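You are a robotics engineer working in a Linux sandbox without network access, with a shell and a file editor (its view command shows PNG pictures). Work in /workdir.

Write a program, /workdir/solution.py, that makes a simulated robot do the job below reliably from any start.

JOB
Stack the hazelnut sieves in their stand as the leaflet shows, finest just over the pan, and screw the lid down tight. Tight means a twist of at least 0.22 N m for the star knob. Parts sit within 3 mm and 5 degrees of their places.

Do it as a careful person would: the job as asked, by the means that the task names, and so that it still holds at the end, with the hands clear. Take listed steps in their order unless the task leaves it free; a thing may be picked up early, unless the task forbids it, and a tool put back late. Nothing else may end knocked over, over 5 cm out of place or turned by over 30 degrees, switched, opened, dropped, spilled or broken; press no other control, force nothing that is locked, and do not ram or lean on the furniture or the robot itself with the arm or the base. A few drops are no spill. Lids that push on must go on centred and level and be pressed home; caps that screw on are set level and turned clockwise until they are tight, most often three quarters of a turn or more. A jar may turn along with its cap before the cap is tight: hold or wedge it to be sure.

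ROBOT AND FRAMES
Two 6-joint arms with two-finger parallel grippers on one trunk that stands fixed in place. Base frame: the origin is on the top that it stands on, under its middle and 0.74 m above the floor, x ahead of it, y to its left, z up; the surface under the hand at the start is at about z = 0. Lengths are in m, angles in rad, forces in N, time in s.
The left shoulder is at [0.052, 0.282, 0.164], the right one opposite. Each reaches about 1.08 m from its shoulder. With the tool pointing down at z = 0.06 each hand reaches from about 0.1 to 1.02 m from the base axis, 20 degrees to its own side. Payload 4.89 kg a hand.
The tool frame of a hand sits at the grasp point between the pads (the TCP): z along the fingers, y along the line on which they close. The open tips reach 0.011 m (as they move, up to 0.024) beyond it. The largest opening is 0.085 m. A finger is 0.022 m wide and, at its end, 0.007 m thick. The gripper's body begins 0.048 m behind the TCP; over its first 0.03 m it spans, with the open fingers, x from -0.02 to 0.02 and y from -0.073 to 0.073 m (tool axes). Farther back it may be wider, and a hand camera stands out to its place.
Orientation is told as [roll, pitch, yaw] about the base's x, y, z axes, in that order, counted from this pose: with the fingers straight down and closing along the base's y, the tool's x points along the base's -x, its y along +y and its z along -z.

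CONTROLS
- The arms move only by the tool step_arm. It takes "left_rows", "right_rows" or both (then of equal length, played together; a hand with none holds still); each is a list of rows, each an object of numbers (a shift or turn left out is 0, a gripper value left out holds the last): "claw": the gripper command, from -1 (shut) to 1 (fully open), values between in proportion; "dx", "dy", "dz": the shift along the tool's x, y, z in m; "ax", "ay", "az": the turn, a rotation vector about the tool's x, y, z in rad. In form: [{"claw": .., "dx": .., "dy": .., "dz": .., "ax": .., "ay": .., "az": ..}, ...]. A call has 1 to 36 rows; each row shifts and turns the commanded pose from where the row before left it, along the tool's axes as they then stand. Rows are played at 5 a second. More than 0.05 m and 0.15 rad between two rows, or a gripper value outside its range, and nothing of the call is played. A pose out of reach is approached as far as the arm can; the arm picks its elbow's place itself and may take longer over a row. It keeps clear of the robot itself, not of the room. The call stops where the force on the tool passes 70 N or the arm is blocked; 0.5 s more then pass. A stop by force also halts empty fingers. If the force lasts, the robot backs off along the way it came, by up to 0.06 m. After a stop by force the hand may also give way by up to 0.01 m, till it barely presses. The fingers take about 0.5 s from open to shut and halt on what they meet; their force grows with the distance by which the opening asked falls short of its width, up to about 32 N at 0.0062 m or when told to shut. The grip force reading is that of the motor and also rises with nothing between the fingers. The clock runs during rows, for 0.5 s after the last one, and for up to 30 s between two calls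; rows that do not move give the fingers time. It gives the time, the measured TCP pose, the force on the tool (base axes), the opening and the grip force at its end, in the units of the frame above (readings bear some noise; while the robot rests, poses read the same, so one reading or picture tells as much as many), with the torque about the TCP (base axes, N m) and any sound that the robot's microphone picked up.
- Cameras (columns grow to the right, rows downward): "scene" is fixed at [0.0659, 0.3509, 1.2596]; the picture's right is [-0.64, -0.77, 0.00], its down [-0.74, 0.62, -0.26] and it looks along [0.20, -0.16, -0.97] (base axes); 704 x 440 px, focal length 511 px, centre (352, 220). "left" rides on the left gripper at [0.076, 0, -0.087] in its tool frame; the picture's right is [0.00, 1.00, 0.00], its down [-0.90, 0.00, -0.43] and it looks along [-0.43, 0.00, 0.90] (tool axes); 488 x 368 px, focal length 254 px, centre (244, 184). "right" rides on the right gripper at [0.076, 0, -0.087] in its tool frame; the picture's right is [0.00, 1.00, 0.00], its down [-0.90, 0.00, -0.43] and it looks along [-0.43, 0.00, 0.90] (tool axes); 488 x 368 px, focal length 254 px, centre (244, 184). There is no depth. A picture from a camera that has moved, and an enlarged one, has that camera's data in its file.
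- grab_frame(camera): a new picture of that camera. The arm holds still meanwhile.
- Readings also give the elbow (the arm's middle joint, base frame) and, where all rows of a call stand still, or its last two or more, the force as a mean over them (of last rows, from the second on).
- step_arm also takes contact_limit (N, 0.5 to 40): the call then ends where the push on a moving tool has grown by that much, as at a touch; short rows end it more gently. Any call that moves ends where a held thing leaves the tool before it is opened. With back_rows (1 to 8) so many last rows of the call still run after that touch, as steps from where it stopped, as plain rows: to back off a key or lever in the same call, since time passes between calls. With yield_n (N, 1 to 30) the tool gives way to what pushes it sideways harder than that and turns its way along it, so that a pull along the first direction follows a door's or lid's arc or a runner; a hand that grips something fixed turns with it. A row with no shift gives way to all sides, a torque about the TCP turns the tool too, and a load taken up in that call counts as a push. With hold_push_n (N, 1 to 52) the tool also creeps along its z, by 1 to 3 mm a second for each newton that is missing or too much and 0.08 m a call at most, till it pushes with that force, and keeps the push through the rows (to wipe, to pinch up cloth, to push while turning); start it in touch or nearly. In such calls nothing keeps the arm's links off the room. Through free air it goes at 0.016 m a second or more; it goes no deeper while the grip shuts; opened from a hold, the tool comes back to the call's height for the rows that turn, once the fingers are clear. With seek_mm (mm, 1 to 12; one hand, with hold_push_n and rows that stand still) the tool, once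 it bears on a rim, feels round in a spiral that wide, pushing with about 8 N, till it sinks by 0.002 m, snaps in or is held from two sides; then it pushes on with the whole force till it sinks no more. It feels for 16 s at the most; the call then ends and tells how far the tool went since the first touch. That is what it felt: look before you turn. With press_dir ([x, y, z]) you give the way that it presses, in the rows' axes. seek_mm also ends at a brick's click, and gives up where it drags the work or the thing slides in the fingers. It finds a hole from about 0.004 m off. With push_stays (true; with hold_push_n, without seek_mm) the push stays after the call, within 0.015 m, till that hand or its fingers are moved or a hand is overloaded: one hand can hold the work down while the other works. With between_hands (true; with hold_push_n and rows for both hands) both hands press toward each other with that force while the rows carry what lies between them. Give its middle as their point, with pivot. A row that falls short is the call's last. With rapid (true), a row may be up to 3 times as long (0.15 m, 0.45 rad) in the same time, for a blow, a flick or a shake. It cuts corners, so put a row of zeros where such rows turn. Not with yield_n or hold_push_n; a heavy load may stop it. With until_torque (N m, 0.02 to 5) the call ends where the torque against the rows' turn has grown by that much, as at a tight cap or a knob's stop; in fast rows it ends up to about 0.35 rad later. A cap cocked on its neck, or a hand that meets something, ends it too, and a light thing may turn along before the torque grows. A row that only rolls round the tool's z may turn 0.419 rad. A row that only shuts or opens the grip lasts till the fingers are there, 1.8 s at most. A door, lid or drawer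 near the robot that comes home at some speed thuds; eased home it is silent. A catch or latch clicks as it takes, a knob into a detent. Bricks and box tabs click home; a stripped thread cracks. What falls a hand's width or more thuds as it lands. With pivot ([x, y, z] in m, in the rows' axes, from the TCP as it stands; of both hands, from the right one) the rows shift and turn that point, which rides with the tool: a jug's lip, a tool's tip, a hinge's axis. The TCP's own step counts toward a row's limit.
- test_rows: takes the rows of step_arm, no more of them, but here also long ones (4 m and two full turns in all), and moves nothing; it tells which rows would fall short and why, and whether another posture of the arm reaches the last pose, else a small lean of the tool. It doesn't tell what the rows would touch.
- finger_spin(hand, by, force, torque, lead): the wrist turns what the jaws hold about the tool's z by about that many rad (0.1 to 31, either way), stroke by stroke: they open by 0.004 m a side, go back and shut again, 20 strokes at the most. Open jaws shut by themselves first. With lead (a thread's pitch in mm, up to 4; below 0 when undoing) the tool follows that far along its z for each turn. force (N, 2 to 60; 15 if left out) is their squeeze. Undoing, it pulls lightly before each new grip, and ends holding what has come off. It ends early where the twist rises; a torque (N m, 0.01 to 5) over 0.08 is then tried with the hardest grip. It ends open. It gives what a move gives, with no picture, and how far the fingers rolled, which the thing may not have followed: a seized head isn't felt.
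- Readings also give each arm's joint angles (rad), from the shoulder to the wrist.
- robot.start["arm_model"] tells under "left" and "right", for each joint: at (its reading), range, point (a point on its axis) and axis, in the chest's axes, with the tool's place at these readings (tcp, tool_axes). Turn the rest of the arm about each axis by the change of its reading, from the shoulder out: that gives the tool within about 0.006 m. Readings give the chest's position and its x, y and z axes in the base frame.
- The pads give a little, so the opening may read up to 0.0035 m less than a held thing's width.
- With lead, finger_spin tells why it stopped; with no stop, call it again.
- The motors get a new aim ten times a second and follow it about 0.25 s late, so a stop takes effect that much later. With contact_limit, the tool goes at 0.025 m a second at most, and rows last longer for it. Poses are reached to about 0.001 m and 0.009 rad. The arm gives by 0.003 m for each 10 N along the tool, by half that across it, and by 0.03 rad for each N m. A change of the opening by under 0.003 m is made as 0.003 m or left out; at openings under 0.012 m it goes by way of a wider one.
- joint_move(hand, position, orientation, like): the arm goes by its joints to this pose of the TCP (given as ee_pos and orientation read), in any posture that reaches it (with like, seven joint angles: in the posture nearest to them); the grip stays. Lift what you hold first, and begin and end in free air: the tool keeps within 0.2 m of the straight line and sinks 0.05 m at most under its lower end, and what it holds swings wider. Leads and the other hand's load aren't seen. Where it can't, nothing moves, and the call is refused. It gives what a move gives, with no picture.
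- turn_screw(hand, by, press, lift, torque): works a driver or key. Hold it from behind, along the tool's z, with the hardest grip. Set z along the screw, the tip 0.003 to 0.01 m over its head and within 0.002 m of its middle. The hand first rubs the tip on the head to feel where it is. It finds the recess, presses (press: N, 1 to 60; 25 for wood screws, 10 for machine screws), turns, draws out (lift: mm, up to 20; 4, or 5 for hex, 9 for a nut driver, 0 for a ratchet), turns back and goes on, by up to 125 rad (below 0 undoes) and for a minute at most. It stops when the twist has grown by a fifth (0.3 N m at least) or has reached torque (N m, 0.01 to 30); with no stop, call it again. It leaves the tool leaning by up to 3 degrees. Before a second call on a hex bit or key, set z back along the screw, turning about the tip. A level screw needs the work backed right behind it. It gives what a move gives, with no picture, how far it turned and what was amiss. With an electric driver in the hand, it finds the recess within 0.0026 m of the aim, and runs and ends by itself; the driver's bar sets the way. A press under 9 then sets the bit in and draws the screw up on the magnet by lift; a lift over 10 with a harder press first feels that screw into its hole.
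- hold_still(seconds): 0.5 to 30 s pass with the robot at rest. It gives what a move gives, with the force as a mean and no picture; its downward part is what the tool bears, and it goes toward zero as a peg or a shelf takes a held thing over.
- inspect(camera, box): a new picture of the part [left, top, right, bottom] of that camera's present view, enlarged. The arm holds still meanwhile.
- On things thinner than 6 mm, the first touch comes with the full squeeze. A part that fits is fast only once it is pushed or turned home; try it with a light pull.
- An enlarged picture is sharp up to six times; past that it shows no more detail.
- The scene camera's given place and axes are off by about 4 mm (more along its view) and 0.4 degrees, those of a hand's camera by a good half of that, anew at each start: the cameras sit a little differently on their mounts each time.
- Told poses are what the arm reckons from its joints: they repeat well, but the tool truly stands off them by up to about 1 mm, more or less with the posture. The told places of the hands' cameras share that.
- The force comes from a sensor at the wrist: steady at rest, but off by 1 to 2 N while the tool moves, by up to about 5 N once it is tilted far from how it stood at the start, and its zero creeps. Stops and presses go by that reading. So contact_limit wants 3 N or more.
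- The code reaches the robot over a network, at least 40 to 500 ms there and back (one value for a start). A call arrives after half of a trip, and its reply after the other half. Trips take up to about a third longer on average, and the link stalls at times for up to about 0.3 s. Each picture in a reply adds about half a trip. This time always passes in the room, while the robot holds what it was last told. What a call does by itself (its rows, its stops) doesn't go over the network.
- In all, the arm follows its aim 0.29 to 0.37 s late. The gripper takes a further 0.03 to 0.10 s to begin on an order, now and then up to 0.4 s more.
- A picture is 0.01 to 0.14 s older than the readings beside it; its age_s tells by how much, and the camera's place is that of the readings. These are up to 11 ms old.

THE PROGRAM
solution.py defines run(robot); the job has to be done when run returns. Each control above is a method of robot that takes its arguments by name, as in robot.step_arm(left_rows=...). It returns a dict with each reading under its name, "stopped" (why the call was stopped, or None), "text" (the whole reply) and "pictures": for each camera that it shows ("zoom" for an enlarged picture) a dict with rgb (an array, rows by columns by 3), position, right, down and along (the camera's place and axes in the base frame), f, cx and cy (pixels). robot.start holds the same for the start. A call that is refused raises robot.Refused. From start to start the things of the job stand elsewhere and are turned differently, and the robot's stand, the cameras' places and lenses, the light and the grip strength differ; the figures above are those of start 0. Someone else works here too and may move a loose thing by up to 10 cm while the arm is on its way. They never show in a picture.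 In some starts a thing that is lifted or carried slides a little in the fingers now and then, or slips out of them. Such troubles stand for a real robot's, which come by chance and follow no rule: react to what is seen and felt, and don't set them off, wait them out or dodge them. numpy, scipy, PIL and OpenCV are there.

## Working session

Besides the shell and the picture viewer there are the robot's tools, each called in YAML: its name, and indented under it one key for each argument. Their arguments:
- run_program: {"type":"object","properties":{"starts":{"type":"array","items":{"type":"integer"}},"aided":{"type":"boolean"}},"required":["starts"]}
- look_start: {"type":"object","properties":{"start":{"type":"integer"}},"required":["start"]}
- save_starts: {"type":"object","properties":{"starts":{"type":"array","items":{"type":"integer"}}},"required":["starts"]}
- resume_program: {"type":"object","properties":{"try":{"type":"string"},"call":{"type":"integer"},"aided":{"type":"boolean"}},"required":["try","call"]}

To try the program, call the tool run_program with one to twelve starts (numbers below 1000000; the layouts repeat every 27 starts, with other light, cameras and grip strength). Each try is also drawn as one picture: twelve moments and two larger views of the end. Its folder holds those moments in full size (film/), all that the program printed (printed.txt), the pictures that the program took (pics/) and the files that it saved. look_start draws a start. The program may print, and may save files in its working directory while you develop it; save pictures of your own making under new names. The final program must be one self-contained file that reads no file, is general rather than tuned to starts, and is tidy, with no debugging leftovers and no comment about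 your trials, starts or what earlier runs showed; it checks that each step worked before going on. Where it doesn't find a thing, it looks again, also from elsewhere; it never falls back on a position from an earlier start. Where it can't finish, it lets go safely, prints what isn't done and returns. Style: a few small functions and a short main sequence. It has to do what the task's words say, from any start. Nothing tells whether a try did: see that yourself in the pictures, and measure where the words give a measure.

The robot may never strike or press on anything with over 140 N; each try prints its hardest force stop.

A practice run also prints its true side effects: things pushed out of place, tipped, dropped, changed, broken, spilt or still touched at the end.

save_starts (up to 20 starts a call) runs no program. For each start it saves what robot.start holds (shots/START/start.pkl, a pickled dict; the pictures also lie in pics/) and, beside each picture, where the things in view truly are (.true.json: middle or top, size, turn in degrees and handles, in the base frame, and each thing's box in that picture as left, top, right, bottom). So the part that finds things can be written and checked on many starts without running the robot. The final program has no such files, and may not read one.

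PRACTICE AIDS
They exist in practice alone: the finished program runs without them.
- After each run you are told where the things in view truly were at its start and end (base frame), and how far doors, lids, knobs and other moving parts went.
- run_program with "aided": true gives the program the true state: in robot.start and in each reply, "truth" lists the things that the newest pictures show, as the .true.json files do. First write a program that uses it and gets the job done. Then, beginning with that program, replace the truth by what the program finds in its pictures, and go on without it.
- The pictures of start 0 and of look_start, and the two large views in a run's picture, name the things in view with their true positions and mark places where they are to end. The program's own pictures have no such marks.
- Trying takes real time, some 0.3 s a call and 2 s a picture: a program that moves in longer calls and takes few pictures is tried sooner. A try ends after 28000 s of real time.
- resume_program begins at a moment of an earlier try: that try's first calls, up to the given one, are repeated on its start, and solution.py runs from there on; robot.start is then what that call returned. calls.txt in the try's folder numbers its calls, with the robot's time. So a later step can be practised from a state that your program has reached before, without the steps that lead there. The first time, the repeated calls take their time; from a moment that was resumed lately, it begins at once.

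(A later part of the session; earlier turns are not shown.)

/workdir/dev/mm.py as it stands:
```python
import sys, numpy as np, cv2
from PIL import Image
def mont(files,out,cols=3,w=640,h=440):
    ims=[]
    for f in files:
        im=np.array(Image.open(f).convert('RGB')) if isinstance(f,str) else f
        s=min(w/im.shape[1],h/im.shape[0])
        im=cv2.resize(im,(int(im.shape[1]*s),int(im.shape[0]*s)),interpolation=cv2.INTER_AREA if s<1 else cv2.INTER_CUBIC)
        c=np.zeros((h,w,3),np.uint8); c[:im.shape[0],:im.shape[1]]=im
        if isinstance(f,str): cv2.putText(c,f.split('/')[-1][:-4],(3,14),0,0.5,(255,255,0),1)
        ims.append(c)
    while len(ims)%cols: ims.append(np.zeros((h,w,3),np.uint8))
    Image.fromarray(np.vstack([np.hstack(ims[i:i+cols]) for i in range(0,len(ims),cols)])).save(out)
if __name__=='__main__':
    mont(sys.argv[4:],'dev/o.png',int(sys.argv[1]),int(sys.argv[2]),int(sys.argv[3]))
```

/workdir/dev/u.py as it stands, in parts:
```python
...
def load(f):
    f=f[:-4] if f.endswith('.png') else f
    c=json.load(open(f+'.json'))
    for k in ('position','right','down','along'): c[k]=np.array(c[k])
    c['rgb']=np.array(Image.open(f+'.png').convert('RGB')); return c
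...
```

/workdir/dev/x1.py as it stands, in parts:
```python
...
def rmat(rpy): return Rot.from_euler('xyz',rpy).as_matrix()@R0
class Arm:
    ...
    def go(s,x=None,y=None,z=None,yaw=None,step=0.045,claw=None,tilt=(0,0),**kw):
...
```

View /workdir/dev/o.png

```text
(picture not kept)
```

```bash
cd /workdir; python3 -c "
import pickle,numpy as np
for i in range(27):
    s=pickle.load(open(f'shots/{i}/start.pkl','rb'))
    m=s['arm_model'];p=s['pictures']
    print(i,s['left_ee_pos'],s['left_orientation'][2],s['right_ee_pos'],s['right_orientation'][2],s['chest position'],m['left']['point'][0],m['right']['point'][0],p['left']['f'],p['right']['f'],p['left']['rgb'].shape)
"; python3 dev/mm.py 3 600 375 shots/4/pics/000_scene.png shots/22/pics/000_scene.png shots/26/pics/000_scene.png shots/3/pics/000_scene.png shots/6/pics/000_scene.png shots/13/pics/000_scene.png
```

```text
0 [0.5923, 0.2548, 0.3539] 0.0 [0.3757, -0.0988, 0.4348] 0.0 [-0.0001, -0.0, 0.164] [0.06, 0.42, 0.0] [0.06, -0.42, 0.0] 254.1 254.1 (368, 488, 3)
1 [0.4542, 0.1377, 0.3956] 0.0 [0.4842, -0.2836, 0.4351] 0.0 [-0.0, -0.0001, 0.1639] [0.06, 0.42, 0.0] [0.06, -0.42, 0.0] 254.1 254.1 (368, 488, 3)
2 [0.5876, 0.3096, 0.3863] 0.0 [0.5862, -0.257, 0.3758] 0.0 [0.0001, 0.0, 0.164] [0.06, 0.42, 0.0] [0.06, -0.42, 0.0] 254.1 254.1 (368, 488, 3)
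3 [0.4715, -0.0567, 0.402] 0.0 [0.3093, -0.7733, 0.3725] 0.0 [-0.0002, 0.0, 0.1641] [0.06, 0.42, 0.0] [0.06, -0.42, 0.0] 254.1 254.1 (368, 488, 3)
4 [0.4669, 0.5023, 0.3999] 0.0 [0.3865, 0.0375, 0.3817] 0.0 [-0.0, -0.0001, 0.1641] [0.06, 0.42, 0.0] [0.06, -0.42, 0.0] 254.1 254.1 (368, 488, 3)
5 [0.4509, 0.3337, 0.3949] 0.0 [0.3825, -0.0687, 0.4395] 0.0 [-0.0001, 0.0, 0.164] [0.06, 0.42, 0.0] [0.06, -0.42, 0.0] 254.1 254.1 (368, 488, 3)
6 [0.3759, 0.098, 0.4464] 0.0 [0.5066, -0.2421, 0.4214] 0.0 [-0.0001, -0.0, 0.164] [0.06, 0.42, 0.0] [0.06, -0.42, 0.0] 254.1 254.1 (368, 488, 3)
7 [0.4463, 0.1618, 0.4514] -0.002 [0.4807, -0.2892, 0.4454] 0.0 [0.0, -0.0001, 0.164] [0.06, 0.42, 0.0] [0.06, -0.42, 0.0] 254.1 254.1 (368, 488, 3)
8 [0.5344, 0.266, 0.3837] 0.0 [0.5284, -0.19, 0.3876] -0.004 [0.0, -0.0, 0.1637] [0.06, 0.42, 0.0] [0.06, -0.42, 0.0] 254.1 254.1 (368, 488, 3)
9 [0.4551, 0.136, 0.4037] 0.0 [0.4952, -0.2645, 0.4496] 0.0 [-0.0, -0.0001, 0.1639] [0.06, 0.42, 0.0] [0.06, -0.42, 0.0] 254.1 254.1 (368, 488, 3)
10 [0.4254, 0.2103, 0.4467] 0.0 [0.5188, -0.2138, 0.3955] 0.0 [-0.0001, -0.0001, 0.164] [0.06, 0.42, 0.0] [0.06, -0.42, 0.0] 254.1 254.1 (368, 488, 3)
11 [0.4643, 0.099, 0.3745] 0.0 [0.5593, -0.4292, 0.4185] 0.0 [0.0, -0.0, 0.164] [0.06, 0.42, 0.0] [0.06, -0.42, 0.0] 254.1 254.1 (368, 488, 3)
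12 [0.4883, 0.2758, 0.3794] -0.001 [0.4475, -0.1565, 0.4453] 0.005 [-0.0001, 0.0001, 0.164] [0.06, 0.42, 0.0] [0.06, -0.42, 0.0] 254.1 254.1 (368, 488, 3)
13 [0.5154, 0.2222, 0.3548] 0.0 [0.4581, -0.125, 0.4035] 0.0 [0.0001, -0.0, 0.1639] [0.06, 0.42, 0.0] [0.06, -0.42, 0.0] 254.1 254.1 (368, 488, 3)
14 [0.472, 0.3035, 0.4372] 0.0 [0.4427, -0.1722, 0.4242] 0.0 [-0.0, 0.0, 0.1641] [0.06, 0.42, 0.0] [0.06, -0.42, 0.0] 254.1 254.1 (368, 488, 3)
15 [0.6203, 0.3059, 0.3544] 0.0 [0.5217, -0.2069, 0.4149] 0.0 [-0.0002, -0.0001, 0.1641] [0.06, 0.42, 0.0] [0.06, -0.42, 0.0] 254.1 254.1 (368, 488, 3)
16 [0.4531, 0.1419, 0.4215] 0.0 [0.4832, -0.2847, 0.4171] 0.0 [0.0001, 0.0001, 0.1638] [0.06, 0.42, 0.0] [0.06, -0.42, 0.0] 254.1 254.1 (368, 488, 3)
17 [0.4565, 0.1301, 0.4053] 0.0 [0.5005, -0.2542, 0.4136] -0.002 [-0.0, -0.0, 0.1639] [0.06, 0.42, 0.0] [0.06, -0.42, 0.0] 254.1 254.1 (368, 488, 3)
18 [0.4566, 0.3266, 0.4144] 0.0 [0.4506, -0.15, 0.4172] 0.0 [-0.0001, -0.0002, 0.164] [0.06, 0.42, 0.0] [0.06, -0.42, 0.0] 254.1 254.1 (368, 488, 3)
19 [0.5275, 0.1921, 0.3749] 0.0 [0.4414, -0.1737, 0.4223] 0.0 [-0.0, 0.0002, 0.1641] [0.06, 0.42, 0.0] [0.06, -0.42, 0.0] 254.1 254.1 (368, 488, 3)
20 [0.4577, 0.3243, 0.3999] 0.0 [0.4648, -0.0963, 0.3943] 0.0 [0.0002, -0.0, 0.1639] [0.06, 0.42, 0.0] [0.06, -0.42, 0.0] 254.1 254.1 (368, 488, 3)
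21 [0.5024, 0.2491, 0.4254] -0.002 [0.5237, -0.2015, 0.3608] 0.0 [-0.0, 0.0001, 0.164] [0.06, 0.42, 0.0] [0.06, -0.42, 0.0] 254.1 254.1 (368, 488, 3)
22 [0.4597, 0.543, 0.3449] 0.0 [0.4734, 0.0418, 0.3865] -0.002 [-0.0002, -0.0001, 0.1641] [0.06, 0.42, 0.0] [0.06, -0.42, 0.0] 254.1 254.1 (368, 488, 3)
23 [0.3735, 0.1069, 0.4487] 0.0 [0.4672, -0.3111, 0.3462] -0.002 [0.0001, -0.0001, 0.1641] [0.06, 0.42, 0.0] [0.06, -0.42, 0.0] 254.1 254.1 (368, 488, 3)
24 [0.4515, 0.1469, 0.444] 0.0 [0.5088, -0.2376, 0.3577] 0.0 [0.0001, 0.0, 0.1641] [0.06, 0.42, 0.0] [0.06, -0.42, 0.0] 254.1 254.1 (368, 488, 3)
25 [0.5493, 0.2712, 0.3581] 0.0 [0.4563, -0.132, 0.3873] -0.002 [0.0001, 0.0, 0.1639] [0.06, 0.42, 0.0] [0.06, -0.42, 0.0] 254.1 254.1 (368, 488, 3)
26 [0.4518, 0.4237, 0.3713] -0.002 [0.4709, -0.0583, 0.4249] 0.0 [0.0, -0.0, 0.1641] [0.06, 0.42, 0.0] [0.06, -0.42, 0.0] 254.1 254.1 (368, 488, 3)
```

View /workdir/dev/o.png

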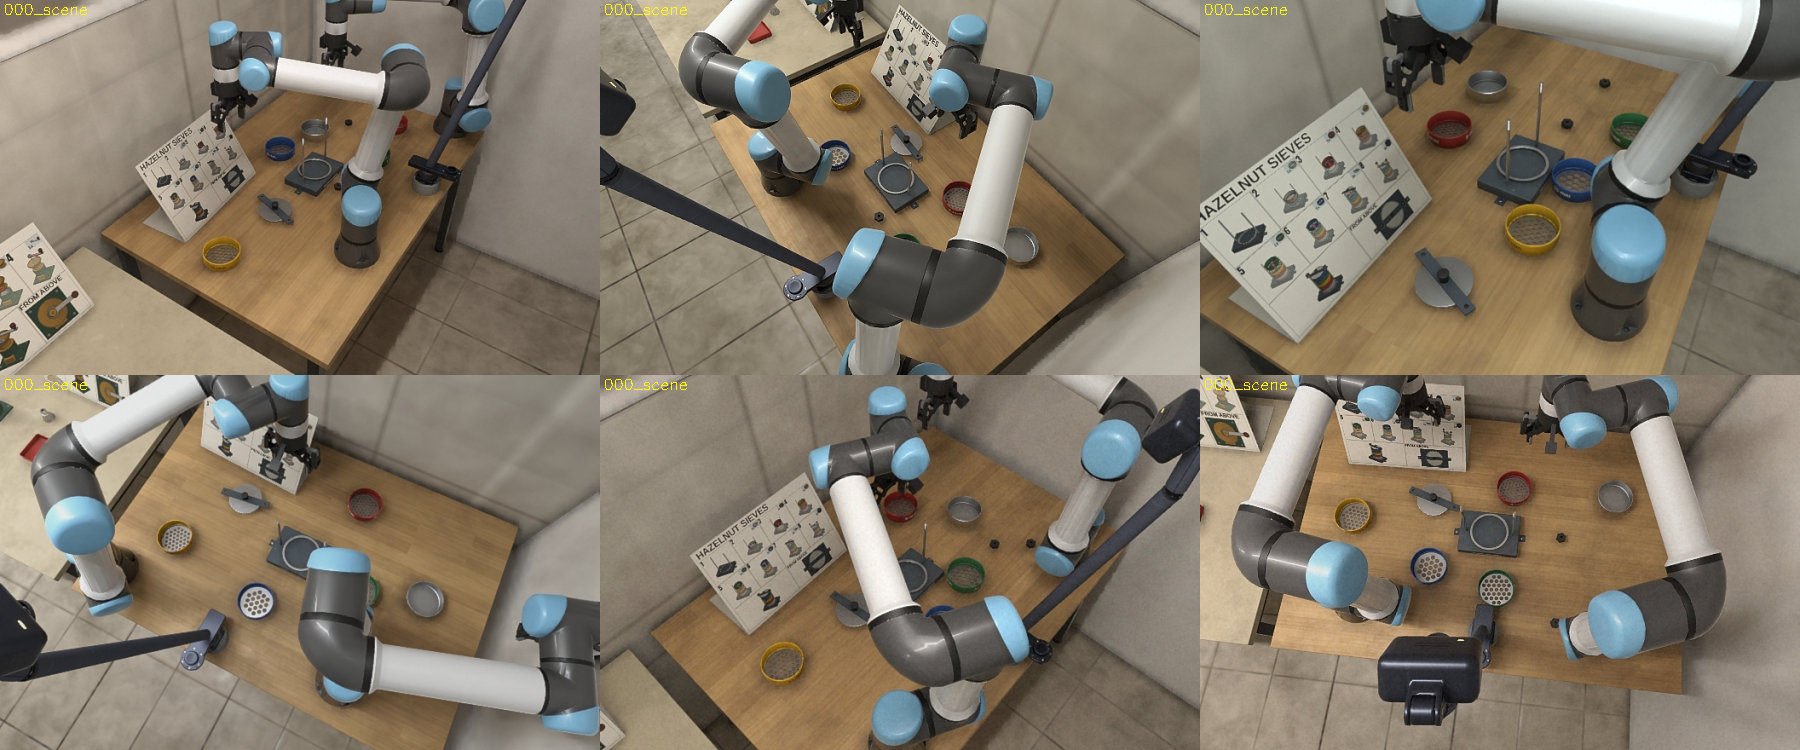

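```bash
cd /workdir; cat dev/x1.py > solution.py; cat >> solution.py <<'E'
def run(robot):
    A=Arm(robot,'right'); L=Arm(robot,'left')
    L.go(0.42,0.5,0.45)
    A.go(0.42,-0.3,0.35)
    def rows(poses):
        out=[];p=A.c
        for q in poses:
            R=rmat(p[3:]); v=np.r_[R.T@(q[:3]-p[:3]),Rot.from_matrix(R.T@rmat(q[3:])).as_rotvec()]
            out.append(dict(zip(('dx','dy','dz','ax','ay','az'),map(float,v)))); p=q
        return out
    data=[]
    first=True
    for z in (0.03,0.12,0.30):
      for lean,dyaw in ((0,0),(0,1.57),(0,-1.57),(.2,0),(.4,0),(.6,0),(.4,-.6),(.4,.6),(.6,-.6),(.6,.6)):
        if z>0.05 and dyaw and lean: continue
        res=[]
        for r in (.30,.28,.26,.24,.22,.20,.18,.16,.14,.12,.10):
            a=0.4
            P=lambda r,z:np.array([.06+r*np.cos(a),-.42+r*np.sin(a),z,0,lean,a+dyaw])
            t=robot.test_rows(right_rows=rows([P(.36,.3),P(.36,z),P(r,z)]))
            k=[x for x in t if 'short' in x]
            if k:
                print('z',z,'lean',lean,'dyaw',dyaw,'fails at',r,'|',t['text'][:420].replace('\n',' '))
                break
            elif first: print(t); first=False
        else: print('z',z,'lean',lean,'dyaw',dyaw,'all ok')
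E
```

```text
(no output)
```

run_program:
  starts: [3]
  aided: true

```text
start 3: the program ran to its end; ended at 22 s after 186 calls; force stops 0; side effects: none; picture: runs/017_start3/film.png
truly, at the start (base frame, m): sieve pan middle [0.417, -0.563, 0.02], turned -7.0 degrees; red sieve middle [0.651, -0.251, 0.02], turned 111.0 degrees; yellow sieve middle [0.242, 0.289, 0.02], turned -94.0 degrees; green sieve middle [0.352, -0.361, 0.02], turned -68.0 degrees; blue sieve middle [0.166, -0.07, 0.02], turned 12.0 degrees; sieve lid middle [0.488, 0.149, 0.019], turned -83.0 degrees; star knob middle [0.21, -0.432, 0.01], turned 55.0 degrees; star knob middle [0.166, -0.53, 0.01], turned -38.0 degrees
truly, at the end (base frame, m): sieve pan middle [0.417, -0.563, 0.02], turned -7.0 degrees; red sieve middle [0.651, -0.251, 0.02], turned 111.0 degrees; yellow sieve middle [0.242, 0.289, 0.02], turned -94.0 degrees; green sieve middle [0.352, -0.361, 0.02], turned -68.0 degrees; blue sieve middle [0.166, -0.07, 0.02], turned 12.0 degrees; sieve lid middle [0.488, 0.149, 0.019], turned -83.0 degrees
ort: row 3 (row 3: the arm would meet the robot's body; short by 0.014 m and 0.0 rad; no clear posture reaches the last pose from here; it does with the tool turned by [-0.244, -0.105, 0.0] rad about the base axes)
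z 0.12 lean 0 dyaw -1.57 fails at 0.18 | right hand would fall short: row 3 (row 3: the arm would meet the robot's body; short by 0.014 m and 0.0 rad; no clear posture reaches the last pose from here; it does with the tool turned by [-0.105, 0.244, 0.0] rad about the base axes)
z 0.12 lean 0.2 dyaw 0 fails at 0.16 | right hand would fall short: row 3 (row 3: the arm would meet the robot's body; short by 0.011 m and 0.0 rad; no clear posture reaches the last pose from here; it does with the tool turned by [-0.244, -0.105, 0.052] rad about the base axes)
z 0.12 lean 0.4 dyaw 0 fails at 0.14 | right hand would fall short: row 3 (row 3: the arm would meet the robot's body; short by 0.011 m and 0.0 rad; no clear posture reaches the last pose from here; it does with the tool turned by [-0.227, -0.087, 0.105] rad about the base axes)
z 0.12 lean 0.6 dyaw 0 fails at 0.12 | right hand would fall short: row 3 (row 3: the arm would meet the robot's body; short by 0.014 m and 0.0 rad; no clear posture reaches the last pose from here; it does with the tool turned by [-0.192, -0.087, 0.14] rad about the base axes)
z 0.3 lean 0 dyaw 0 fails at 0.14 | right hand would fall short: row 3 (row 3: the arm would meet the robot's body; short by 0.014 m and 0.0 rad; no clear posture reaches the last pose from here; it does with the tool turned by [-0.244, -0.105, 0.0] rad about the base axes)
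z 0.3 lean 0 dyaw 1.57 fails at 0.14 | right hand would fall short: row 3 (row 3: the arm would meet the robot's body; short by 0.014 m and 0.0 rad; no clear posture reaches the last pose from here; it does with the tool turned by [-0.244, -0.105, 0.0] rad about the base axes)
z 0.3 lean 0 dyaw -1.57 fails at 0.14 | right hand would fall short: row 3 (row 3: the arm would meet the robot's body; short by 0.014 m and 0.0 rad; no clear posture reaches the last pose from here; it does with the tool turned by [-0.105, 0.244, 0.0] rad about the base axes)
z 0.3 lean 0.2 dyaw 0 fails at 0.1 | right hand would fall short: row 3 (row 3: the arm would meet the robot's body; short by 0.006 m and 0.0 rad; no clear posture reaches the last pose from here; it does with the tool turned by [-0.244, -0.105, 0.052] rad about the base axes)
z 0.3 lean 0.4 dyaw 0 all ok
z 0.3 lean 0.6 dyaw 0 all ok
```

```bash
cd /workdir; cut -c1-190 runs/017_start3/printed.txt | sed 's/right hand would fall short: //'
```

```text
l go [0.42 0.5  0.45 0.  ] |t 3.3 [0.4194, 0.4999, 0.4502] [-0.005, 0.0, 0.0] F [-0.6, -0.7, -0.8] T [0.1, -0.1, 0.01] op 0.0852 0.1 
r go [ 0.42 -0.3   0.35  0.  ] |t 6.3 [0.4196, -0.2992, 0.3504] [-0.005, 0.002, 0.0] F [0.0, -0.1, -0.5] T [0.02, 0.0, 0.0] op 0.0852 0.1 
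{'stopped': None, 'text': 'every row is in reach', 'every row is in reach': '', 'truth': [{'name': 'sieve pan', 'centre': [0.417, -0.563, 0.02], 'size': [0.121, 0.121, 0.04], 'yaw': -7.0, 't
z 0.03 lean 0 dyaw 0 fails at 0.24 | row 3 (row 3: the arm would meet the robot's body; short by 0.008 m and 0.0 rad; no clear posture reaches the last pose from
z 0.03 lean 0 dyaw 1.57 fails at 0.24 | row 3 (row 3: the arm would meet the robot's body; short by 0.008 m and 0.0 rad; no clear posture reaches the last pose f
z 0.03 lean 0 dyaw -1.57 fails at 0.24 | row 3 (row 3: the arm would meet the robot's body; short by 0.008 m and 0.0 rad; no clear posture reaches the last pose 
z 0.03 lean 0.2 dyaw 0 fails at 0.18 | row 3 (row 3: the arm would meet the robot's body; short by 0.008 m and 0.0 rad; no clear posture reaches the last pose fr
z 0.03 lean 0.4 dyaw 0 fails at 0.12 | row 3 (row 3: the arm would meet the robot's body; short by 0.02 m and 0.0 rad; no clear posture reaches the last pose fro
z 0.03 lean 0.6 dyaw 0 fails at 0.1 | row 3 (row 3: the arm would meet the robot's body; short by 0.012 m and 0.0 rad; no clear posture reaches the last pose fro
z 0.03 lean 0.4 dyaw -0.6 fails at 0.16 | row 3 (row 3: the arm would meet the robot's body; short by 0.023 m and 0.0 rad; no clear posture reaches the last pose
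z 0.03 lean 0.4 dyaw 0.6 fails at 0.14 | row 3 (row 3: the arm would meet the robot's body; short by 0.018 m and 0.0 rad; no clear posture reaches the last pose 
z 0.03 lean 0.6 dyaw -0.6 fails at 0.14 | row 3 (row 3: the arm would meet the robot's body; short by 0.015 m and 0.0 rad; no clear posture reaches the last pose
z 0.03 lean 0.6 dyaw 0.6 fails at 0.12 | row 3 (row 3: the arm would meet the robot's body; short by 0.012 m and 0.0 rad; no clear posture reaches the last pose 
z 0.12 lean 0 dyaw 0 fails at 0.18 | row 3 (row 3: the arm would meet the robot's body; short by 0.014 m and 0.0 rad; no clear posture reaches the last pose from
z 0.12 lean 0 dyaw 1.57 fails at 0.18 | row 3 (row 3: the arm would meet the robot's body; short by 0.014 m and 0.0 rad; no clear posture reaches the last pose f
z 0.12 lean 0 dyaw -1.57 fails at 0.18 | row 3 (row 3: the arm would meet the robot's body; short by 0.014 m and 0.0 rad; no clear posture reaches the last pose 
z 0.12 lean 0.2 dyaw 0 fails at 0.16 | row 3 (row 3: the arm would meet the robot's body; short by 0.011 m and 0.0 rad; no clear posture reaches the last pose fr
z 0.12 lean 0.4 dyaw 0 fails at 0.14 | row 3 (row 3: the arm would meet the robot's body; short by 0.011 m and 0.0 rad; no clear posture reaches the last pose fr
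z 0.12 lean 0.6 dyaw 0 fails at 0.12 | row 3 (row 3: the arm would meet the robot's body; short by 0.014 m and 0.0 rad; no clear posture reaches the last pose fr
z 0.3 lean 0 dyaw 0 fails at 0.14 | row 3 (row 3: the arm would meet the robot's body; short by 0.014 m and 0.0 rad; no clear posture reaches the last pose from 
z 0.3 lean 0 dyaw 1.57 fails at 0.14 | row 3 (row 3: the arm would meet the robot's body; short by 0.014 m and 0.0 rad; no clear posture reaches the last pose fr
z 0.3 lean 0 dyaw -1.57 fails at 0.14 | row 3 (row 3: the arm would meet the robot's body; short by 0.014 m and 0.0 rad; no clear posture reaches the last pose f
z 0.3 lean 0.2 dyaw 0 fails at 0.1 | row 3 (row 3: the arm would meet the robot's body; short by 0.006 m and 0.0 rad; no clear posture reaches the last pose from
z 0.3 lean 0.4 dyaw 0 all ok
z 0.3 lean 0.6 dyaw 0 all ok
```

```bash
cd /workdir; mkdir -p src; cat > src/10_geometry.py <<'E'
# ---------------------------------------------------------------- geometry
# A pose is [x, y, z, roll, pitch, yaw]. A hand's frame has its origin at the TCP, y along the
# jaws and z up the gripper; a part's frame has its origin in the middle of its foot.

def pose(x=0., y=0., z=0., roll=0., pitch=0., yaw=0.):
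    return np.array([x, y, z, roll, pitch, yaw], float)


def axes(at):
    return Rotation.from_euler('xyz', at[..., 3:]).as_matrix()


def carry(at, points):
    """Points given in the frame of a pose (or of each of several poses), in the outer frame."""
    return np.asarray(points, float) @ np.swapaxes(axes(at), -1, -2) + at[..., None, :3]


def unwound(at, yaw):
    """The same pose, with its yaw as near to the given one as whole turns bring it."""
    return at + pose(yaw=TURN * np.round((yaw - at[5]) / TURN))


def chain(a, b):
    angles = Rotation.from_matrix(axes(a) @ axes(b)).as_euler('xyz')
    return unwound(np.r_[carry(a, [b[:3]])[0], angles], a[5] + b[5])


def inverse(a):
    angles = Rotation.from_matrix(axes(a).T).as_euler('xyz')
    return unwound(np.r_[-a[:3] @ axes(a), angles], -a[5])


def tilt(at):
    return np.arccos(min(1., axes(at)[2, 2]))


def apart(a, b):
    return np.hypot(a[0] - b[0], a[1] - b[1])


def between(waypoints, step=0.045, turn=0.14):
    """Poses along the straight legs between waypoints, at most one step apart."""
    poses = [waypoints[0]]
    for a, b in zip(waypoints, waypoints[1:]):
        count = max(np.linalg.norm(b[:3] - a[:3]) / step, np.linalg.norm(b[3:] - a[3:]) / turn)
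        poses += list(np.linspace(a, b, int(count) + 2)[1:])
    return np.array(poses)


def circle(radius, z=0., count=72):
    angles = np.arange(count) * TURN / count
    return np.c_[radius * np.cos(angles), radius * np.sin(angles), np.full(count, z)]
E
cat > dev/kin.py <<'E'
import numpy as np
from scipy.spatial.transform import Rotation
TURN=2*np.pi
exec(open('src/10_geometry.py').read())
def balls(links):
    parts=[(a[:,None]+(b-a)[:,None]*np.linspace(0,1,n)[:,None],r) for a,b,r,n in links]
    return np.concatenate([np.dstack([c,np.full(c.shape[:2],r)]) for c,r in parts],1)
def arm(side,poses):
    base=np.array([.06,.42*side,.164])
    up=axes(poses)[:,:,2]; wrist=poses[:,:3]+.242*up
    out=wrist-base; span=np.hypot(out[:,0],out[:,1])
    h=np.arctan2(out[:,1],out[:,0])+side*np.arcsin(np.minimum(.134/span,1))
    ahead=np.c_[np.cos(h),np.sin(h),0*h]; inward=side*np.cross(ahead,[0,0,1])
    a=side*np.cross(up,inward); a/=np.linalg.norm(a,axis=1,keepdims=True)
    knuckle=wrist-.1*a
    f,g=((knuckle-base)*ahead).sum(1),knuckle[:,2]-base[2]; d=np.hypot(f,g)
    e=np.arctan2(g,f)+np.arccos(np.clip((.425**2+d*d-.392**2)/(2*.425*d),-1,1))
    elbow=base+.425*(ahead*np.cos(e)[:,None]+np.outer(np.sin(e),[0,0,1]))
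    B=base+0*ahead
    body=balls([(B-[0,0,.14],B+[0,0,.02],.062,5),(B+.04*inward,B+.158*inward,.06,4),(B+.138*inward,elbow+.138*inward,.05,10)])
    hand=balls([(knuckle-.147*inward,knuckle,.04,5),(knuckle,wrist,.04,4),(wrist,poses[:,:3]+.075*up,.04,6)])
    cam=np.dstack([carry(poses,[[-.076,0,.097]]),np.full((len(poses),1),.025)])
    return body,hand,cam,elbow,h
def gap(a,b): return (np.linalg.norm(a[:,:,None,:3]-b[:,None,:,:3],axis=-1)-a[:,:,None,3]-b[:,None,:,3]).min((1,2))
if __name__=='__main__':
  for z,lean,dy,r in [(.03,0,0,.248),(.03,.2,0,.188),(.03,.4,0,.14),(.03,.6,0,.112),(.03,.4,-.6,.183),(.03,.4,.6,.158),(.03,.6,-.6,.155),(.03,.6,.6,.132),(.12,0,0,.194),(.12,.2,0,.171),(.12,.4,0,.151),(.12,.6,0,.134),(.3,0,0,.154),(.3,.2,0,.106)]:
    p=pose(.06+r*np.cos(.4),-.42+r*np.sin(.4),z,0,lean,.4+dy)[None]
    b,h,c,e,hd=arm(-1,p); print(z,lean,dy,r,'hand',gap(b,h).round(3),'w1',gap(b,h[:,:5]).round(3),'grip',gap(b,h[:,9:]).round(3),'cam',gap(b,c).round(3))
  b,h,c,e,hd=arm(1,pose(.5923,.2548,.3539)[None]);print(e,hd)
  b,h,c,e,hd=arm(-1,pose(0.3757, -0.0988, 0.4348)[None]);print(e,hd)
E
python3 dev/kin.py
```

```text
0.03 0 0 0.248 hand [0.038] w1 [0.038] grip [0.109] cam [0.065]
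0.03 0.2 0 0.188 hand [0.037] w1 [0.037] grip [0.075] cam [0.027]
0.03 0.4 0 0.14 hand [0.04] w1 [0.04] grip [0.054] cam [0.006]
0.03 0.6 0 0.112 hand [0.049] w1 [0.054] grip [0.049] cam [0.005]
0.03 0.4 -0.6 0.183 hand [0.073] w1 [0.073] grip [0.078] cam [0.021]
0.03 0.4 0.6 0.158 hand [0.038] w1 [0.038] grip [0.075] cam [0.045]
0.03 0.6 -0.6 0.155 hand [0.068] w1 [0.089] grip [0.068] cam [0.018]
0.03 0.6 0.6 0.132 hand [0.053] w1 [0.053] grip [0.067] cam [0.039]
0.12 0 0 0.194 hand [0.044] w1 [0.081] grip [0.044] cam [0.015]
0.12 0.2 0 0.171 hand [0.05] w1 [0.102] grip [0.05] cam [0.028]
0.12 0.4 0 0.151 hand [0.054] w1 [0.12] grip [0.054] cam [0.04]
0.12 0.6 0 0.134 hand [0.054] w1 [0.137] grip [0.054] cam [0.051]
0.3 0 0 0.154 hand [0.125] w1 [0.232] grip [0.125] cam [0.14]
0.3 0.2 0 0.106 hand [0.118] w1 [0.235] grip [0.118] cam [0.145]
[[0.10903581 0.41714672 0.58615204]] [-0.05812222]
[[ 0.01475157 -0.44424715  0.5858882 ]] [0.49192794]
```

```bash
cd /workdir; cat > src/00_head.py <<'E'
"""Stacks the hazelnut sieves in their stand and screws the lid down with the two star knobs."""
import itertools

import cv2
import numpy as np
from scipy.optimize import least_squares, minimize
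from scipy.spatial.transform import Rotation

TURN = 2 * np.pi


class Trouble(Exception):
    """A step that did not work out."""


E
cat > dev/arm0.py <<'E'
class Arm:
    def __init__(self, robot, name):
        self.robot, self.name, self.side = robot, name, 1 if name == 'left' else -1
        self.read(robot.start)
        self.aim = self.pose

    def read(self, reply):
        joints = reply[f'{self.name}_joint angles']
        told = np.r_[reply[f'{self.name}_ee_pos'], reply[f'{self.name}_orientation']]
        self.pose = unwound(told, self.side * (joints[6] - joints[0]))
        self.opening = reply[f'{self.name}_opening']
        return reply

    def move(self, *waypoints, step=0.045, claw=None, **options):
        poses = between([self.aim, *waypoints], step)
        rows = []
        for a, b in zip(poses, poses[1:]):
            shift = chain(inverse(a), b)
            values = np.r_[shift[:3], Rotation.from_matrix(axes(shift)).as_rotvec()] * np.tile([-1, 1, -1], 2)
            rows.append(dict(zip(('dx', 'dy', 'dz', 'ax', 'ay', 'az'), values.tolist())))
        if claw is not None: rows[0]['claw'] = claw
        for first in range(0, len(rows), 36):
            reply = self.read(self.robot.step_arm(**{f'{self.name}_rows': rows[first:first + 36]}, **options))
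            if reply['stopped']: break
        miss = self.pose - poses[-1]
        self.aim = self.pose if reply['stopped'] or np.linalg.norm(miss[:3]) > 0.005 else poses[-1] + 0.3 * miss
        if reply['stopped'] or np.linalg.norm(miss[:3]) > 0.003: print(self.name,'MISS',miss.round(4),reply['text'][:300])
        return reply
    def look(self):
        return self.robot.grab_frame(camera=self.name)
E
cat src/00_head.py src/10_geometry.py dev/arm0.py > solution.py; cat >> solution.py <<'E'
def run(robot):
    L,R=Arm(robot,'left'),Arm(robot,'right')
    for A in (L,R):
        A.move(pose(.50,.30*A.side,.50,0,.44)); A.look()
    for A in (L,R):
        A.move(pose(.40,.06*A.side,.50,0,.44)); A.look()
        A.move(pose(.42,.25*A.side,.45)); A.look()
E
```

```text
(no output)
```

run_program:
  starts: [27,28,29,30,31,32,33,34,35,36,37,38]
  aided: true

```text
start 27: the program ran to its end; ended at 17 s after 12 calls; force stops 0; side effects: none; picture: runs/018_start27/film.png
truly, at the start (base frame, m): sieve pan middle [0.574, -0.33, 0.02], turned -96.0 degrees; red sieve middle [0.582, -0.018, 0.02], turned -130.0 degrees; yellow sieve middle [0.373, 0.525, 0.02], turned 171.0 degrees; green sieve middle [0.236, -0.158, 0.02], turned -18.0 degrees; blue sieve middle [0.201, 0.294, 0.02], turned -142.0 degrees; sieve lid middle [0.501, 0.282, 0.019], turned -92.0 degrees; star knob middle [0.289, -0.374, 0.01], turned 140.0 degrees; star knob middle [0.441, -0.333, 0.01], turned 149.0 degrees; leaflet middle [0.703, 0.456, 0.133], turned -92.0 degrees
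truly, at the end (base frame, m): sieve pan middle [0.574, -0.33, 0.02], turned -96.0 degrees; red sieve middle [0.582, -0.018, 0.02], turned -130.0 degrees; yellow sieve middle [0.373, 0.525, 0.02], turned 171.0 degrees; green sieve middle [0.236, -0.158, 0.02], turned -18.0 degrees; blue sieve middle [0.201, 0.294, 0.02], turned -142.0 degrees; sieve lid middle [0.501, 0.282, 0.019], turned -92.0 degrees; star knob middle [0.289, -0.374, 0.01], turned 140.0 degrees; star knob middle [0.441, -0.333, 0.01], turned 149.0 degrees

start 28: the program ran to its end; ended at 17 s after 12 calls; force stops 0; side effects: none; picture: runs/018_start28/film.png
truly, at the start (base frame, m): sieve pan middle [0.386, -0.251, 0.02], turned 176.0 degrees; red sieve middle [0.587, -0.186, 0.02], turned -32.0 degrees; yellow sieve middle [0.476, 0.435, 0.02], turned 87.0 degrees; green sieve middle [0.124, -0.149, 0.02], turned -24.0 degrees; blue sieve middle [0.275, 0.253, 0.02], turned 127.0 degrees; sieve lid middle [0.468, 0.205, 0.019], turned -86.0 degrees; star knob middle [0.35, -0.477, 0.01], turned 150.0 degrees; star knob middle [0.219, -0.006, 0.01], turned 22.0 degrees; leaflet middle [0.7, 0.217, 0.133], turned -93.0 degrees
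truly, at the end (base frame, m): sieve pan middle [0.386, -0.251, 0.02], turned 176.0 degrees; red sieve middle [0.587, -0.186, 0.02], turned -32.0 degrees; yellow sieve middle [0.476, 0.435, 0.02], turned 87.0 degrees; green sieve middle [0.124, -0.149, 0.02], turned -24.0 degrees; blue sieve middle [0.275, 0.253, 0.02], turned 127.0 degrees; sieve lid middle [0.468, 0.205, 0.019], turned -86.0 degrees; star knob middle [0.35, -0.477, 0.01], turned 150.0 degrees; star knob middle [0.219, -0.006, 0.01], turned 22.0 degrees

start 29: the program ran to its end; ended at 13 s after 12 calls; force stops 0; side effects: none; picture: runs/018_start29/film.png
truly, at the start (base frame, m): sieve pan middle [0.411, -0.39, 0.02], turned -28.0 degrees; red sieve middle [0.476, -0.195, 0.02], turned 134.0 degrees; yellow sieve middle [0.411, 0.426, 0.02], turned -166.0 degrees; green sieve middle [0.206, -0.349, 0.02], turned 62.0 degrees; blue sieve middle [0.13, 0.121, 0.02], turned 144.0 degrees; sieve lid middle [0.409, 0.221, 0.019], turned 94.0 degrees; star knob middle [0.204, -0.142, 0.01], turned 22.0 degrees; star knob middle [0.26, -0.519, 0.01], turned -146.0 degrees; leaflet middle [0.661, 0.3, 0.133], turned -91.0 degrees
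truly, at the end (base frame, m): sieve pan middle [0.411, -0.39, 0.02], turned -28.0 degrees; red sieve middle [0.476, -0.195, 0.02], turned 134.0 degrees; yellow sieve middle [0.411, 0.426, 0.02], turned -166.0 degrees; green sieve middle [0.206, -0.349, 0.02], turned 62.0 degrees; blue sieve middle [0.13, 0.121, 0.02], turned 144.0 degrees; sieve lid middle [0.409, 0.221, 0.019], turned 94.0 degrees; star knob middle [0.204, -0.142, 0.01], turned 22.0 degrees; star knob middle [0.26, -0.519, 0.01], turned -146.0 degrees; leaflet middle [0.661, 0.3, 0.133], turned -91.0 degrees

start 30: the program ran to its end; ended at 18 s after 12 calls; force stops 0; side effects: none; picture: runs/018_start30/film.png
truly, at the start (base frame, m): sieve pan middle [0.417, -0.563, 0.02], turned -7.0 degrees; red sieve middle [0.651, -0.251, 0.02], turned 111.0 degrees; yellow sieve middle [0.242, 0.288, 0.02], turned -94.0 degrees; green sieve middle [0.351, -0.361, 0.02], turned -69.0 degrees; blue sieve middle [0.166, -0.07, 0.02], turned 12.0 degrees; sieve lid middle [0.489, 0.149, 0.019], turned -83.0 degrees; star knob middle [0.21, -0.432, 0.01], turned 55.0 degrees; star knob middle [0.166, -0.53, 0.01], turned -38.0 degrees
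truly, at the end (base frame, m): sieve pan middle [0.417, -0.563, 0.02], turned -7.0 degrees; red sieve middle [0.651, -0.251, 0.02], turned 111.0 degrees; yellow sieve middle [0.242, 0.288, 0.02], turned -94.0 degrees; green sieve middle [0.351, -0.361, 0.02], turned -69.0 degrees; blue sieve middle [0.166, -0.07, 0.02], turned 12.0 degrees; sieve lid middle [0.489, 0.149, 0.019], turned -83.0 degrees; star knob middle [0.21, -0.432, 0.01], turned 55.0 degrees; star knob middle [0.166, -0.53, 0.01], turned -38.0 degrees

start 31: the program ran to its end; ended at 14 s after 12 calls; force stops 0; side effects: none; picture: runs/018_start31/film.png
truly, at the start (base frame, m): sieve pan middle [0.524, -0.065, 0.02], turned -103.0 degrees; red sieve middle [0.271, -0.292, 0.02], turned 70.0 degrees; yellow sieve middle [0.406, 0.683, 0.02], turned -153.0 degrees; green sieve middle [0.235, -0.048, 0.02], turned -81.0 degrees; blue sieve middle [0.573, 0.119, 0.02], turned 53.0 degrees; sieve lid middle [0.392, 0.41, 0.019], turned 162.0 degrees; star knob middle [0.266, 0.186, 0.01], turned 15.0 degrees; star knob middle [0.441, -0.207, 0.01], turned -50.0 degrees; leaflet middle [0.659, 0.494, 0.133], turned -86.0 degrees
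truly, at the end (base frame, m): sieve pan middle [0.524, -0.065, 0.02], turned -103.0 degrees; red sieve middle [0.271, -0.292, 0.02], turned 70.0 degrees; yellow sieve middle [0.406, 0.683, 0.02], turned -153.0 degrees; green sieve middle [0.235, -0.048, 0.02], turned -81.0 degrees; blue sieve middle [0.573, 0.119, 0.02], turned 53.0 degrees; sieve lid middle [0.392, 0.41, 0.019], turned 162.0 degrees; star knob middle [0.266, 0.186, 0.01], turned 15.0 degrees; star knob middle [0.441, -0.207, 0.01], turned -50.0 degrees

start 32: the program ran to its end; ended at 14 s after 12 calls; force stops 0; side effects: none; picture: runs/018_start32/film.png
truly, at the start (base frame, m): sieve pan middle [0.378, -0.38, 0.02], turned -10.0 degrees; red sieve middle [0.601, 0.048, 0.02], turned 161.0 degrees; yellow sieve middle [0.369, 0.521, 0.02], turned -143.0 degrees; green sieve middle [0.233, -0.06, 0.02], turned 123.0 degrees; blue sieve middle [0.174, 0.167, 0.02], turned -80.0 degrees; sieve lid middle [0.483, 0.315, 0.019], turned -72.0 degrees; star knob middle [0.371, -0.102, 0.01], turned 49.0 degrees; star knob middle [0.42, -0.255, 0.01], turned 78.0 degrees; leaflet middle [0.7, 0.496, 0.133], turned -93.0 degrees
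truly, at the end (base frame, m): sieve pan middle [0.378, -0.38, 0.02], turned -10.0 degrees; red sieve middle [0.601, 0.048, 0.02], turned 161.0 degrees; yellow sieve middle [0.369, 0.521, 0.02], turned -143.0 degrees; green sieve middle [0.233, -0.06, 0.02], turned 123.0 degrees; blue sieve middle [0.174, 0.167, 0.02], turned -80.0 degrees; sieve lid middle [0.483, 0.315, 0.019], turned -72.0 degrees; star knob middle [0.371, -0.102, 0.01], turned 49.0 degrees; star knob middle [0.42, -0.255, 0.01], turned 78.0 degrees

start 33: the program ran to its end; ended at 17 s after 12 calls; force stops 0; side effects: none; picture: runs/018_start33/film.png
truly, at the start (base frame, m): sieve pan middle [0.421, -0.326, 0.02], turned 4.0 degrees; red sieve middle [0.601, -0.195, 0.02], turned -99.0 degrees; yellow sieve middle [0.446, 0.473, 0.02], turned 147.0 degrees; green sieve middle [0.251, -0.114, 0.02], turned 29.0 degrees; blue sieve middle [0.188, 0.074, 0.02], turned -118.0 degrees; sieve lid middle [0.428, 0.207, 0.019], turned -175.0 degrees; star knob middle [0.171, -0.369, 0.01], turned -125.0 degrees; star knob middle [0.259, -0.286, 0.01], turned -11.0 degrees; leaflet middle [0.703, 0.271, 0.133], turned -88.0 degrees
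truly, at the end (base frame, m): sieve pan middle [0.421, -0.326, 0.02], turned 4.0 degrees; red sieve middle [0.601, -0.195, 0.02], turned -99.0 degrees; yellow sieve middle [0.446, 0.473, 0.02], turned 147.0 degrees; green sieve middle [0.251, -0.114, 0.02], turned 29.0 degrees; blue sieve middle [0.188, 0.074, 0.02], turned -118.0 degrees; sieve lid middle [0.428, 0.207, 0.019], turned -175.0 degrees; star knob middle [0.171, -0.369, 0.01], turned -125.0 degrees; star knob middle [0.259, -0.286, 0.01], turned -11.0 degrees

start 34: the program ran to its end; ended at 12 s after 12 calls; force stops 0; side effects: none; picture: runs/018_start34/film.png
truly, at the start (base frame, m): sieve pan middle [0.445, -0.354, 0.02], turned -173.0 degrees; red sieve middle [0.598, -0.039, 0.02], turned -135.0 degrees; yellow sieve middle [0.334, 0.367, 0.02], turned 180.0 degrees; green sieve middle [0.187, -0.233, 0.02], turned 85.0 degrees; blue sieve middle [0.185, 0.0, 0.02], turned -138.0 degrees; sieve lid middle [0.466, 0.181, 0.019], turned -110.0 degrees; star knob middle [0.419, -0.201, 0.01], turned 8.0 degrees; star knob middle [0.326, -0.23, 0.01], turned 98.0 degrees
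truly, at the end (base frame, m): sieve pan middle [0.445, -0.354, 0.02], turned -173.0 degrees; red sieve middle [0.598, -0.039, 0.02], turned -135.0 degrees; yellow sieve middle [0.334, 0.367, 0.02], turned 180.0 degrees; green sieve middle [0.187, -0.233, 0.02], turned 85.0 degrees; blue sieve middle [0.185, 0.0, 0.02], turned -138.0 degrees; sieve lid middle [0.466, 0.181, 0.019], turned -110.0 degrees; star knob middle [0.419, -0.201, 0.01], turned 8.0 degrees; star knob middle [0.326, -0.23, 0.01], turned 98.0 degrees

start 35: the program ran to its end; ended at 13 s after 12 calls; force stops 0; side effects: none; picture: runs/018_start35/film.png
truly, at the start (base frame, m): sieve pan middle [0.569, -0.348, 0.02], turned 8.0 degrees; red sieve middle [0.566, -0.096, 0.02], turned 106.0 degrees; yellow sieve middle [0.314, 0.412, 0.02], turned -18.0 degrees; green sieve middle [0.145, -0.067, 0.02], turned 11.0 degrees; blue sieve middle [0.17, 0.161, 0.02], turned -164.0 degrees; sieve lid middle [0.512, 0.181, 0.019], turned -93.0 degrees; star knob middle [0.475, -0.234, 0.01], turned 145.0 degrees; star knob middle [0.384, -0.449, 0.01], turned -66.0 degrees
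truly, at the end (base frame, m): sieve pan middle [0.569, -0.348, 0.02], turned 8.0 degrees; red sieve middle [0.566, -0.096, 0.02], turned 106.0 degrees; yellow sieve middle [0.314, 0.412, 0.02], turned -18.0 degrees; green sieve middle [0.145, -0.067, 0.02], turned 11.0 degrees; blue sieve middle [0.17, 0.161, 0.02], turned -164.0 degrees; sieve lid middle [0.512, 0.181, 0.019], turned -93.0 degrees; star knob middle [0.475, -0.234, 0.01], turned 145.0 degrees; star knob middle [0.384, -0.449, 0.01], turned -66.0 degrees

start 36: the program ran to its end; ended at 11 s after 12 calls; force stops 0; side effects: none; picture: runs/018_start36/film.png
truly, at the start (base frame, m): sieve pan middle [0.478, -0.265, 0.02], turned -153.0 degrees; red sieve middle [0.574, -0.018, 0.02], turned -48.0 degrees; yellow sieve middle [0.272, 0.35, 0.02], turned 44.0 degrees; green sieve middle [0.181, -0.17, 0.02], turned 57.0 degrees; blue sieve middle [0.202, 0.133, 0.02], turned 116.0 degrees; sieve lid middle [0.465, 0.247, 0.019], turned -79.0 degrees; star knob middle [0.334, -0.257, 0.01], turned -15.0 degrees; star knob middle [0.226, -0.379, 0.01], turned 74.0 degrees; leaflet middle [0.687, 0.333, 0.133], turned -91.0 degrees
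truly, at the end (base frame, m): sieve pan middle [0.478, -0.265, 0.02], turned -153.0 degrees; red sieve middle [0.574, -0.018, 0.02], turned -48.0 degrees; yellow sieve middle [0.272, 0.35, 0.02], turned 44.0 degrees; blue sieve middle [0.202, 0.133, 0.02], turned 116.0 degrees; sieve lid middle [0.465, 0.247, 0.019], turned -79.0 degrees; star knob middle [0.334, -0.257, 0.01], turned -15.0 degrees; star knob middle [0.226, -0.379, 0.01], turned 74.0 degrees

start 37: the program ran to its end; ended at 14 s after 12 calls; force stops 0; side effects: none; picture: runs/018_start37/film.png
truly, at the start (base frame, m): sieve pan middle [0.433, -0.421, 0.02], turned -100.0 degrees; red sieve middle [0.421, -0.205, 0.02], turned -159.0 degrees; yellow sieve middle [0.423, 0.325, 0.02], turned -177.0 degrees; green sieve middle [0.143, -0.045, 0.02], turned 37.0 degrees; blue sieve middle [0.155, 0.19, 0.02], turned 129.0 degrees; sieve lid middle [0.574, 0.003, 0.019], turned -159.0 degrees; star knob middle [0.273, -0.204, 0.01], turned -38.0 degrees; star knob middle [0.287, -0.327, 0.01], turned 40.0 degrees; leaflet middle [0.655, 0.387, 0.133], turned -90.0 degrees
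truly, at the end (base frame, m): sieve pan middle [0.433, -0.421, 0.02], turned -100.0 degrees; red sieve middle [0.421, -0.205, 0.02], turned -159.0 degrees; yellow sieve middle [0.423, 0.325, 0.02], turned -177.0 degrees; green sieve middle [0.143, -0.045, 0.02], turned 37.0 degrees; blue sieve middle [0.155, 0.19, 0.02], turned 129.0 degrees; sieve lid middle [0.574, 0.003, 0.019], turned -159.0 degrees; star knob middle [0.273, -0.204, 0.01], turned -38.0 degrees; star knob middle [0.287, -0.327, 0.01], turned 40.0 degrees

start 38: the program ran to its end; ended at 13 s after 12 calls; force stops 0; side effects: none; picture: runs/018_start38/film.png
truly, at the start (base frame, m): sieve pan middle [0.508, -0.456, 0.02], turned -154.0 degrees; red sieve middle [0.529, -0.162, 0.02], turned -180.0 degrees; yellow sieve middle [0.296, 0.444, 0.02], turned -149.0 degrees; green sieve middle [0.247, -0.289, 0.02], turned 86.0 degrees; blue sieve middle [0.197, 0.073, 0.02], turned 78.0 degrees; sieve lid middle [0.482, 0.171, 0.019], turned -73.0 degrees; star knob middle [0.372, -0.306, 0.01], turned -91.0 degrees; star knob middle [0.489, -0.327, 0.01], turned -163.0 degrees
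truly, at the end (base frame, m): sieve pan middle [0.508, -0.456, 0.02], turned -154.0 degrees; red sieve middle [0.529, -0.162, 0.02], turned -180.0 degrees; yellow sieve middle [0.296, 0.444, 0.02], turned -149.0 degrees; green sieve middle [0.247, -0.289, 0.02], turned 86.0 degrees; blue sieve middle [0.197, 0.073, 0.02], turned 78.0 degrees; sieve lid middle [0.482, 0.171, 0.019], turned -73.0 degrees; star knob middle [0.372, -0.306, 0.01], turned -91.0 degrees; star knob middle [0.489, -0.327, 0.01], turned -163.0 degrees
```

```bash
cd /workdir; cat runs/018_*/printed.txt; ls runs/018_start30/pics | head -30; P=runs/018_start30/pics; Q=runs/018_start31/pics; python3 dev/mm.py 4 488 368 $P/002_left.png $P/004_right.png $P/006_left.png $P/010_right.png $Q/002_left.png $Q/004_right.png $Q/006_left.png $Q/010_right.png $P/008_left.png $P/012_right.png $Q/008_left.png $Q/012_right.png
```

```text
000_left.json
000_left.png
000_right.json
000_right.png
000_scene.json
000_scene.png
002_left.json
002_left.png
005_right.json
005_right.png
007_left.json
007_left.png
010_left.json
010_left.png
012_right.json
012_right.png
015_right.json
015_right.pngTraceback (most recent call last):
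  File "/workdir/dev/mm.py", line 15, in <module>
    mont(sys.argv[4:],'dev/o.png',int(sys.argv[1]),int(sys.argv[2]),int(sys.argv[3]))
    ~~~~^^^^^^^^^^^^^^^^^^^^^^^^^^^^^^^^^^^^^^^^^^^^^^^^^^^^^^^^^^^^^^^^^^^^^^^^^^^^^
  File "/workdir/dev/mm.py", line 6, in mont
    im=np.array(Image.open(f).convert('RGB')) if isinstance(f,str) else f
                ~~~~~~~~~~^^^
    fp = builtins.open(filename, "rb")
FileNotFoundError: [Errno 2] No such file or directory: 'runs/018_start30/pics/004_right.png'
```

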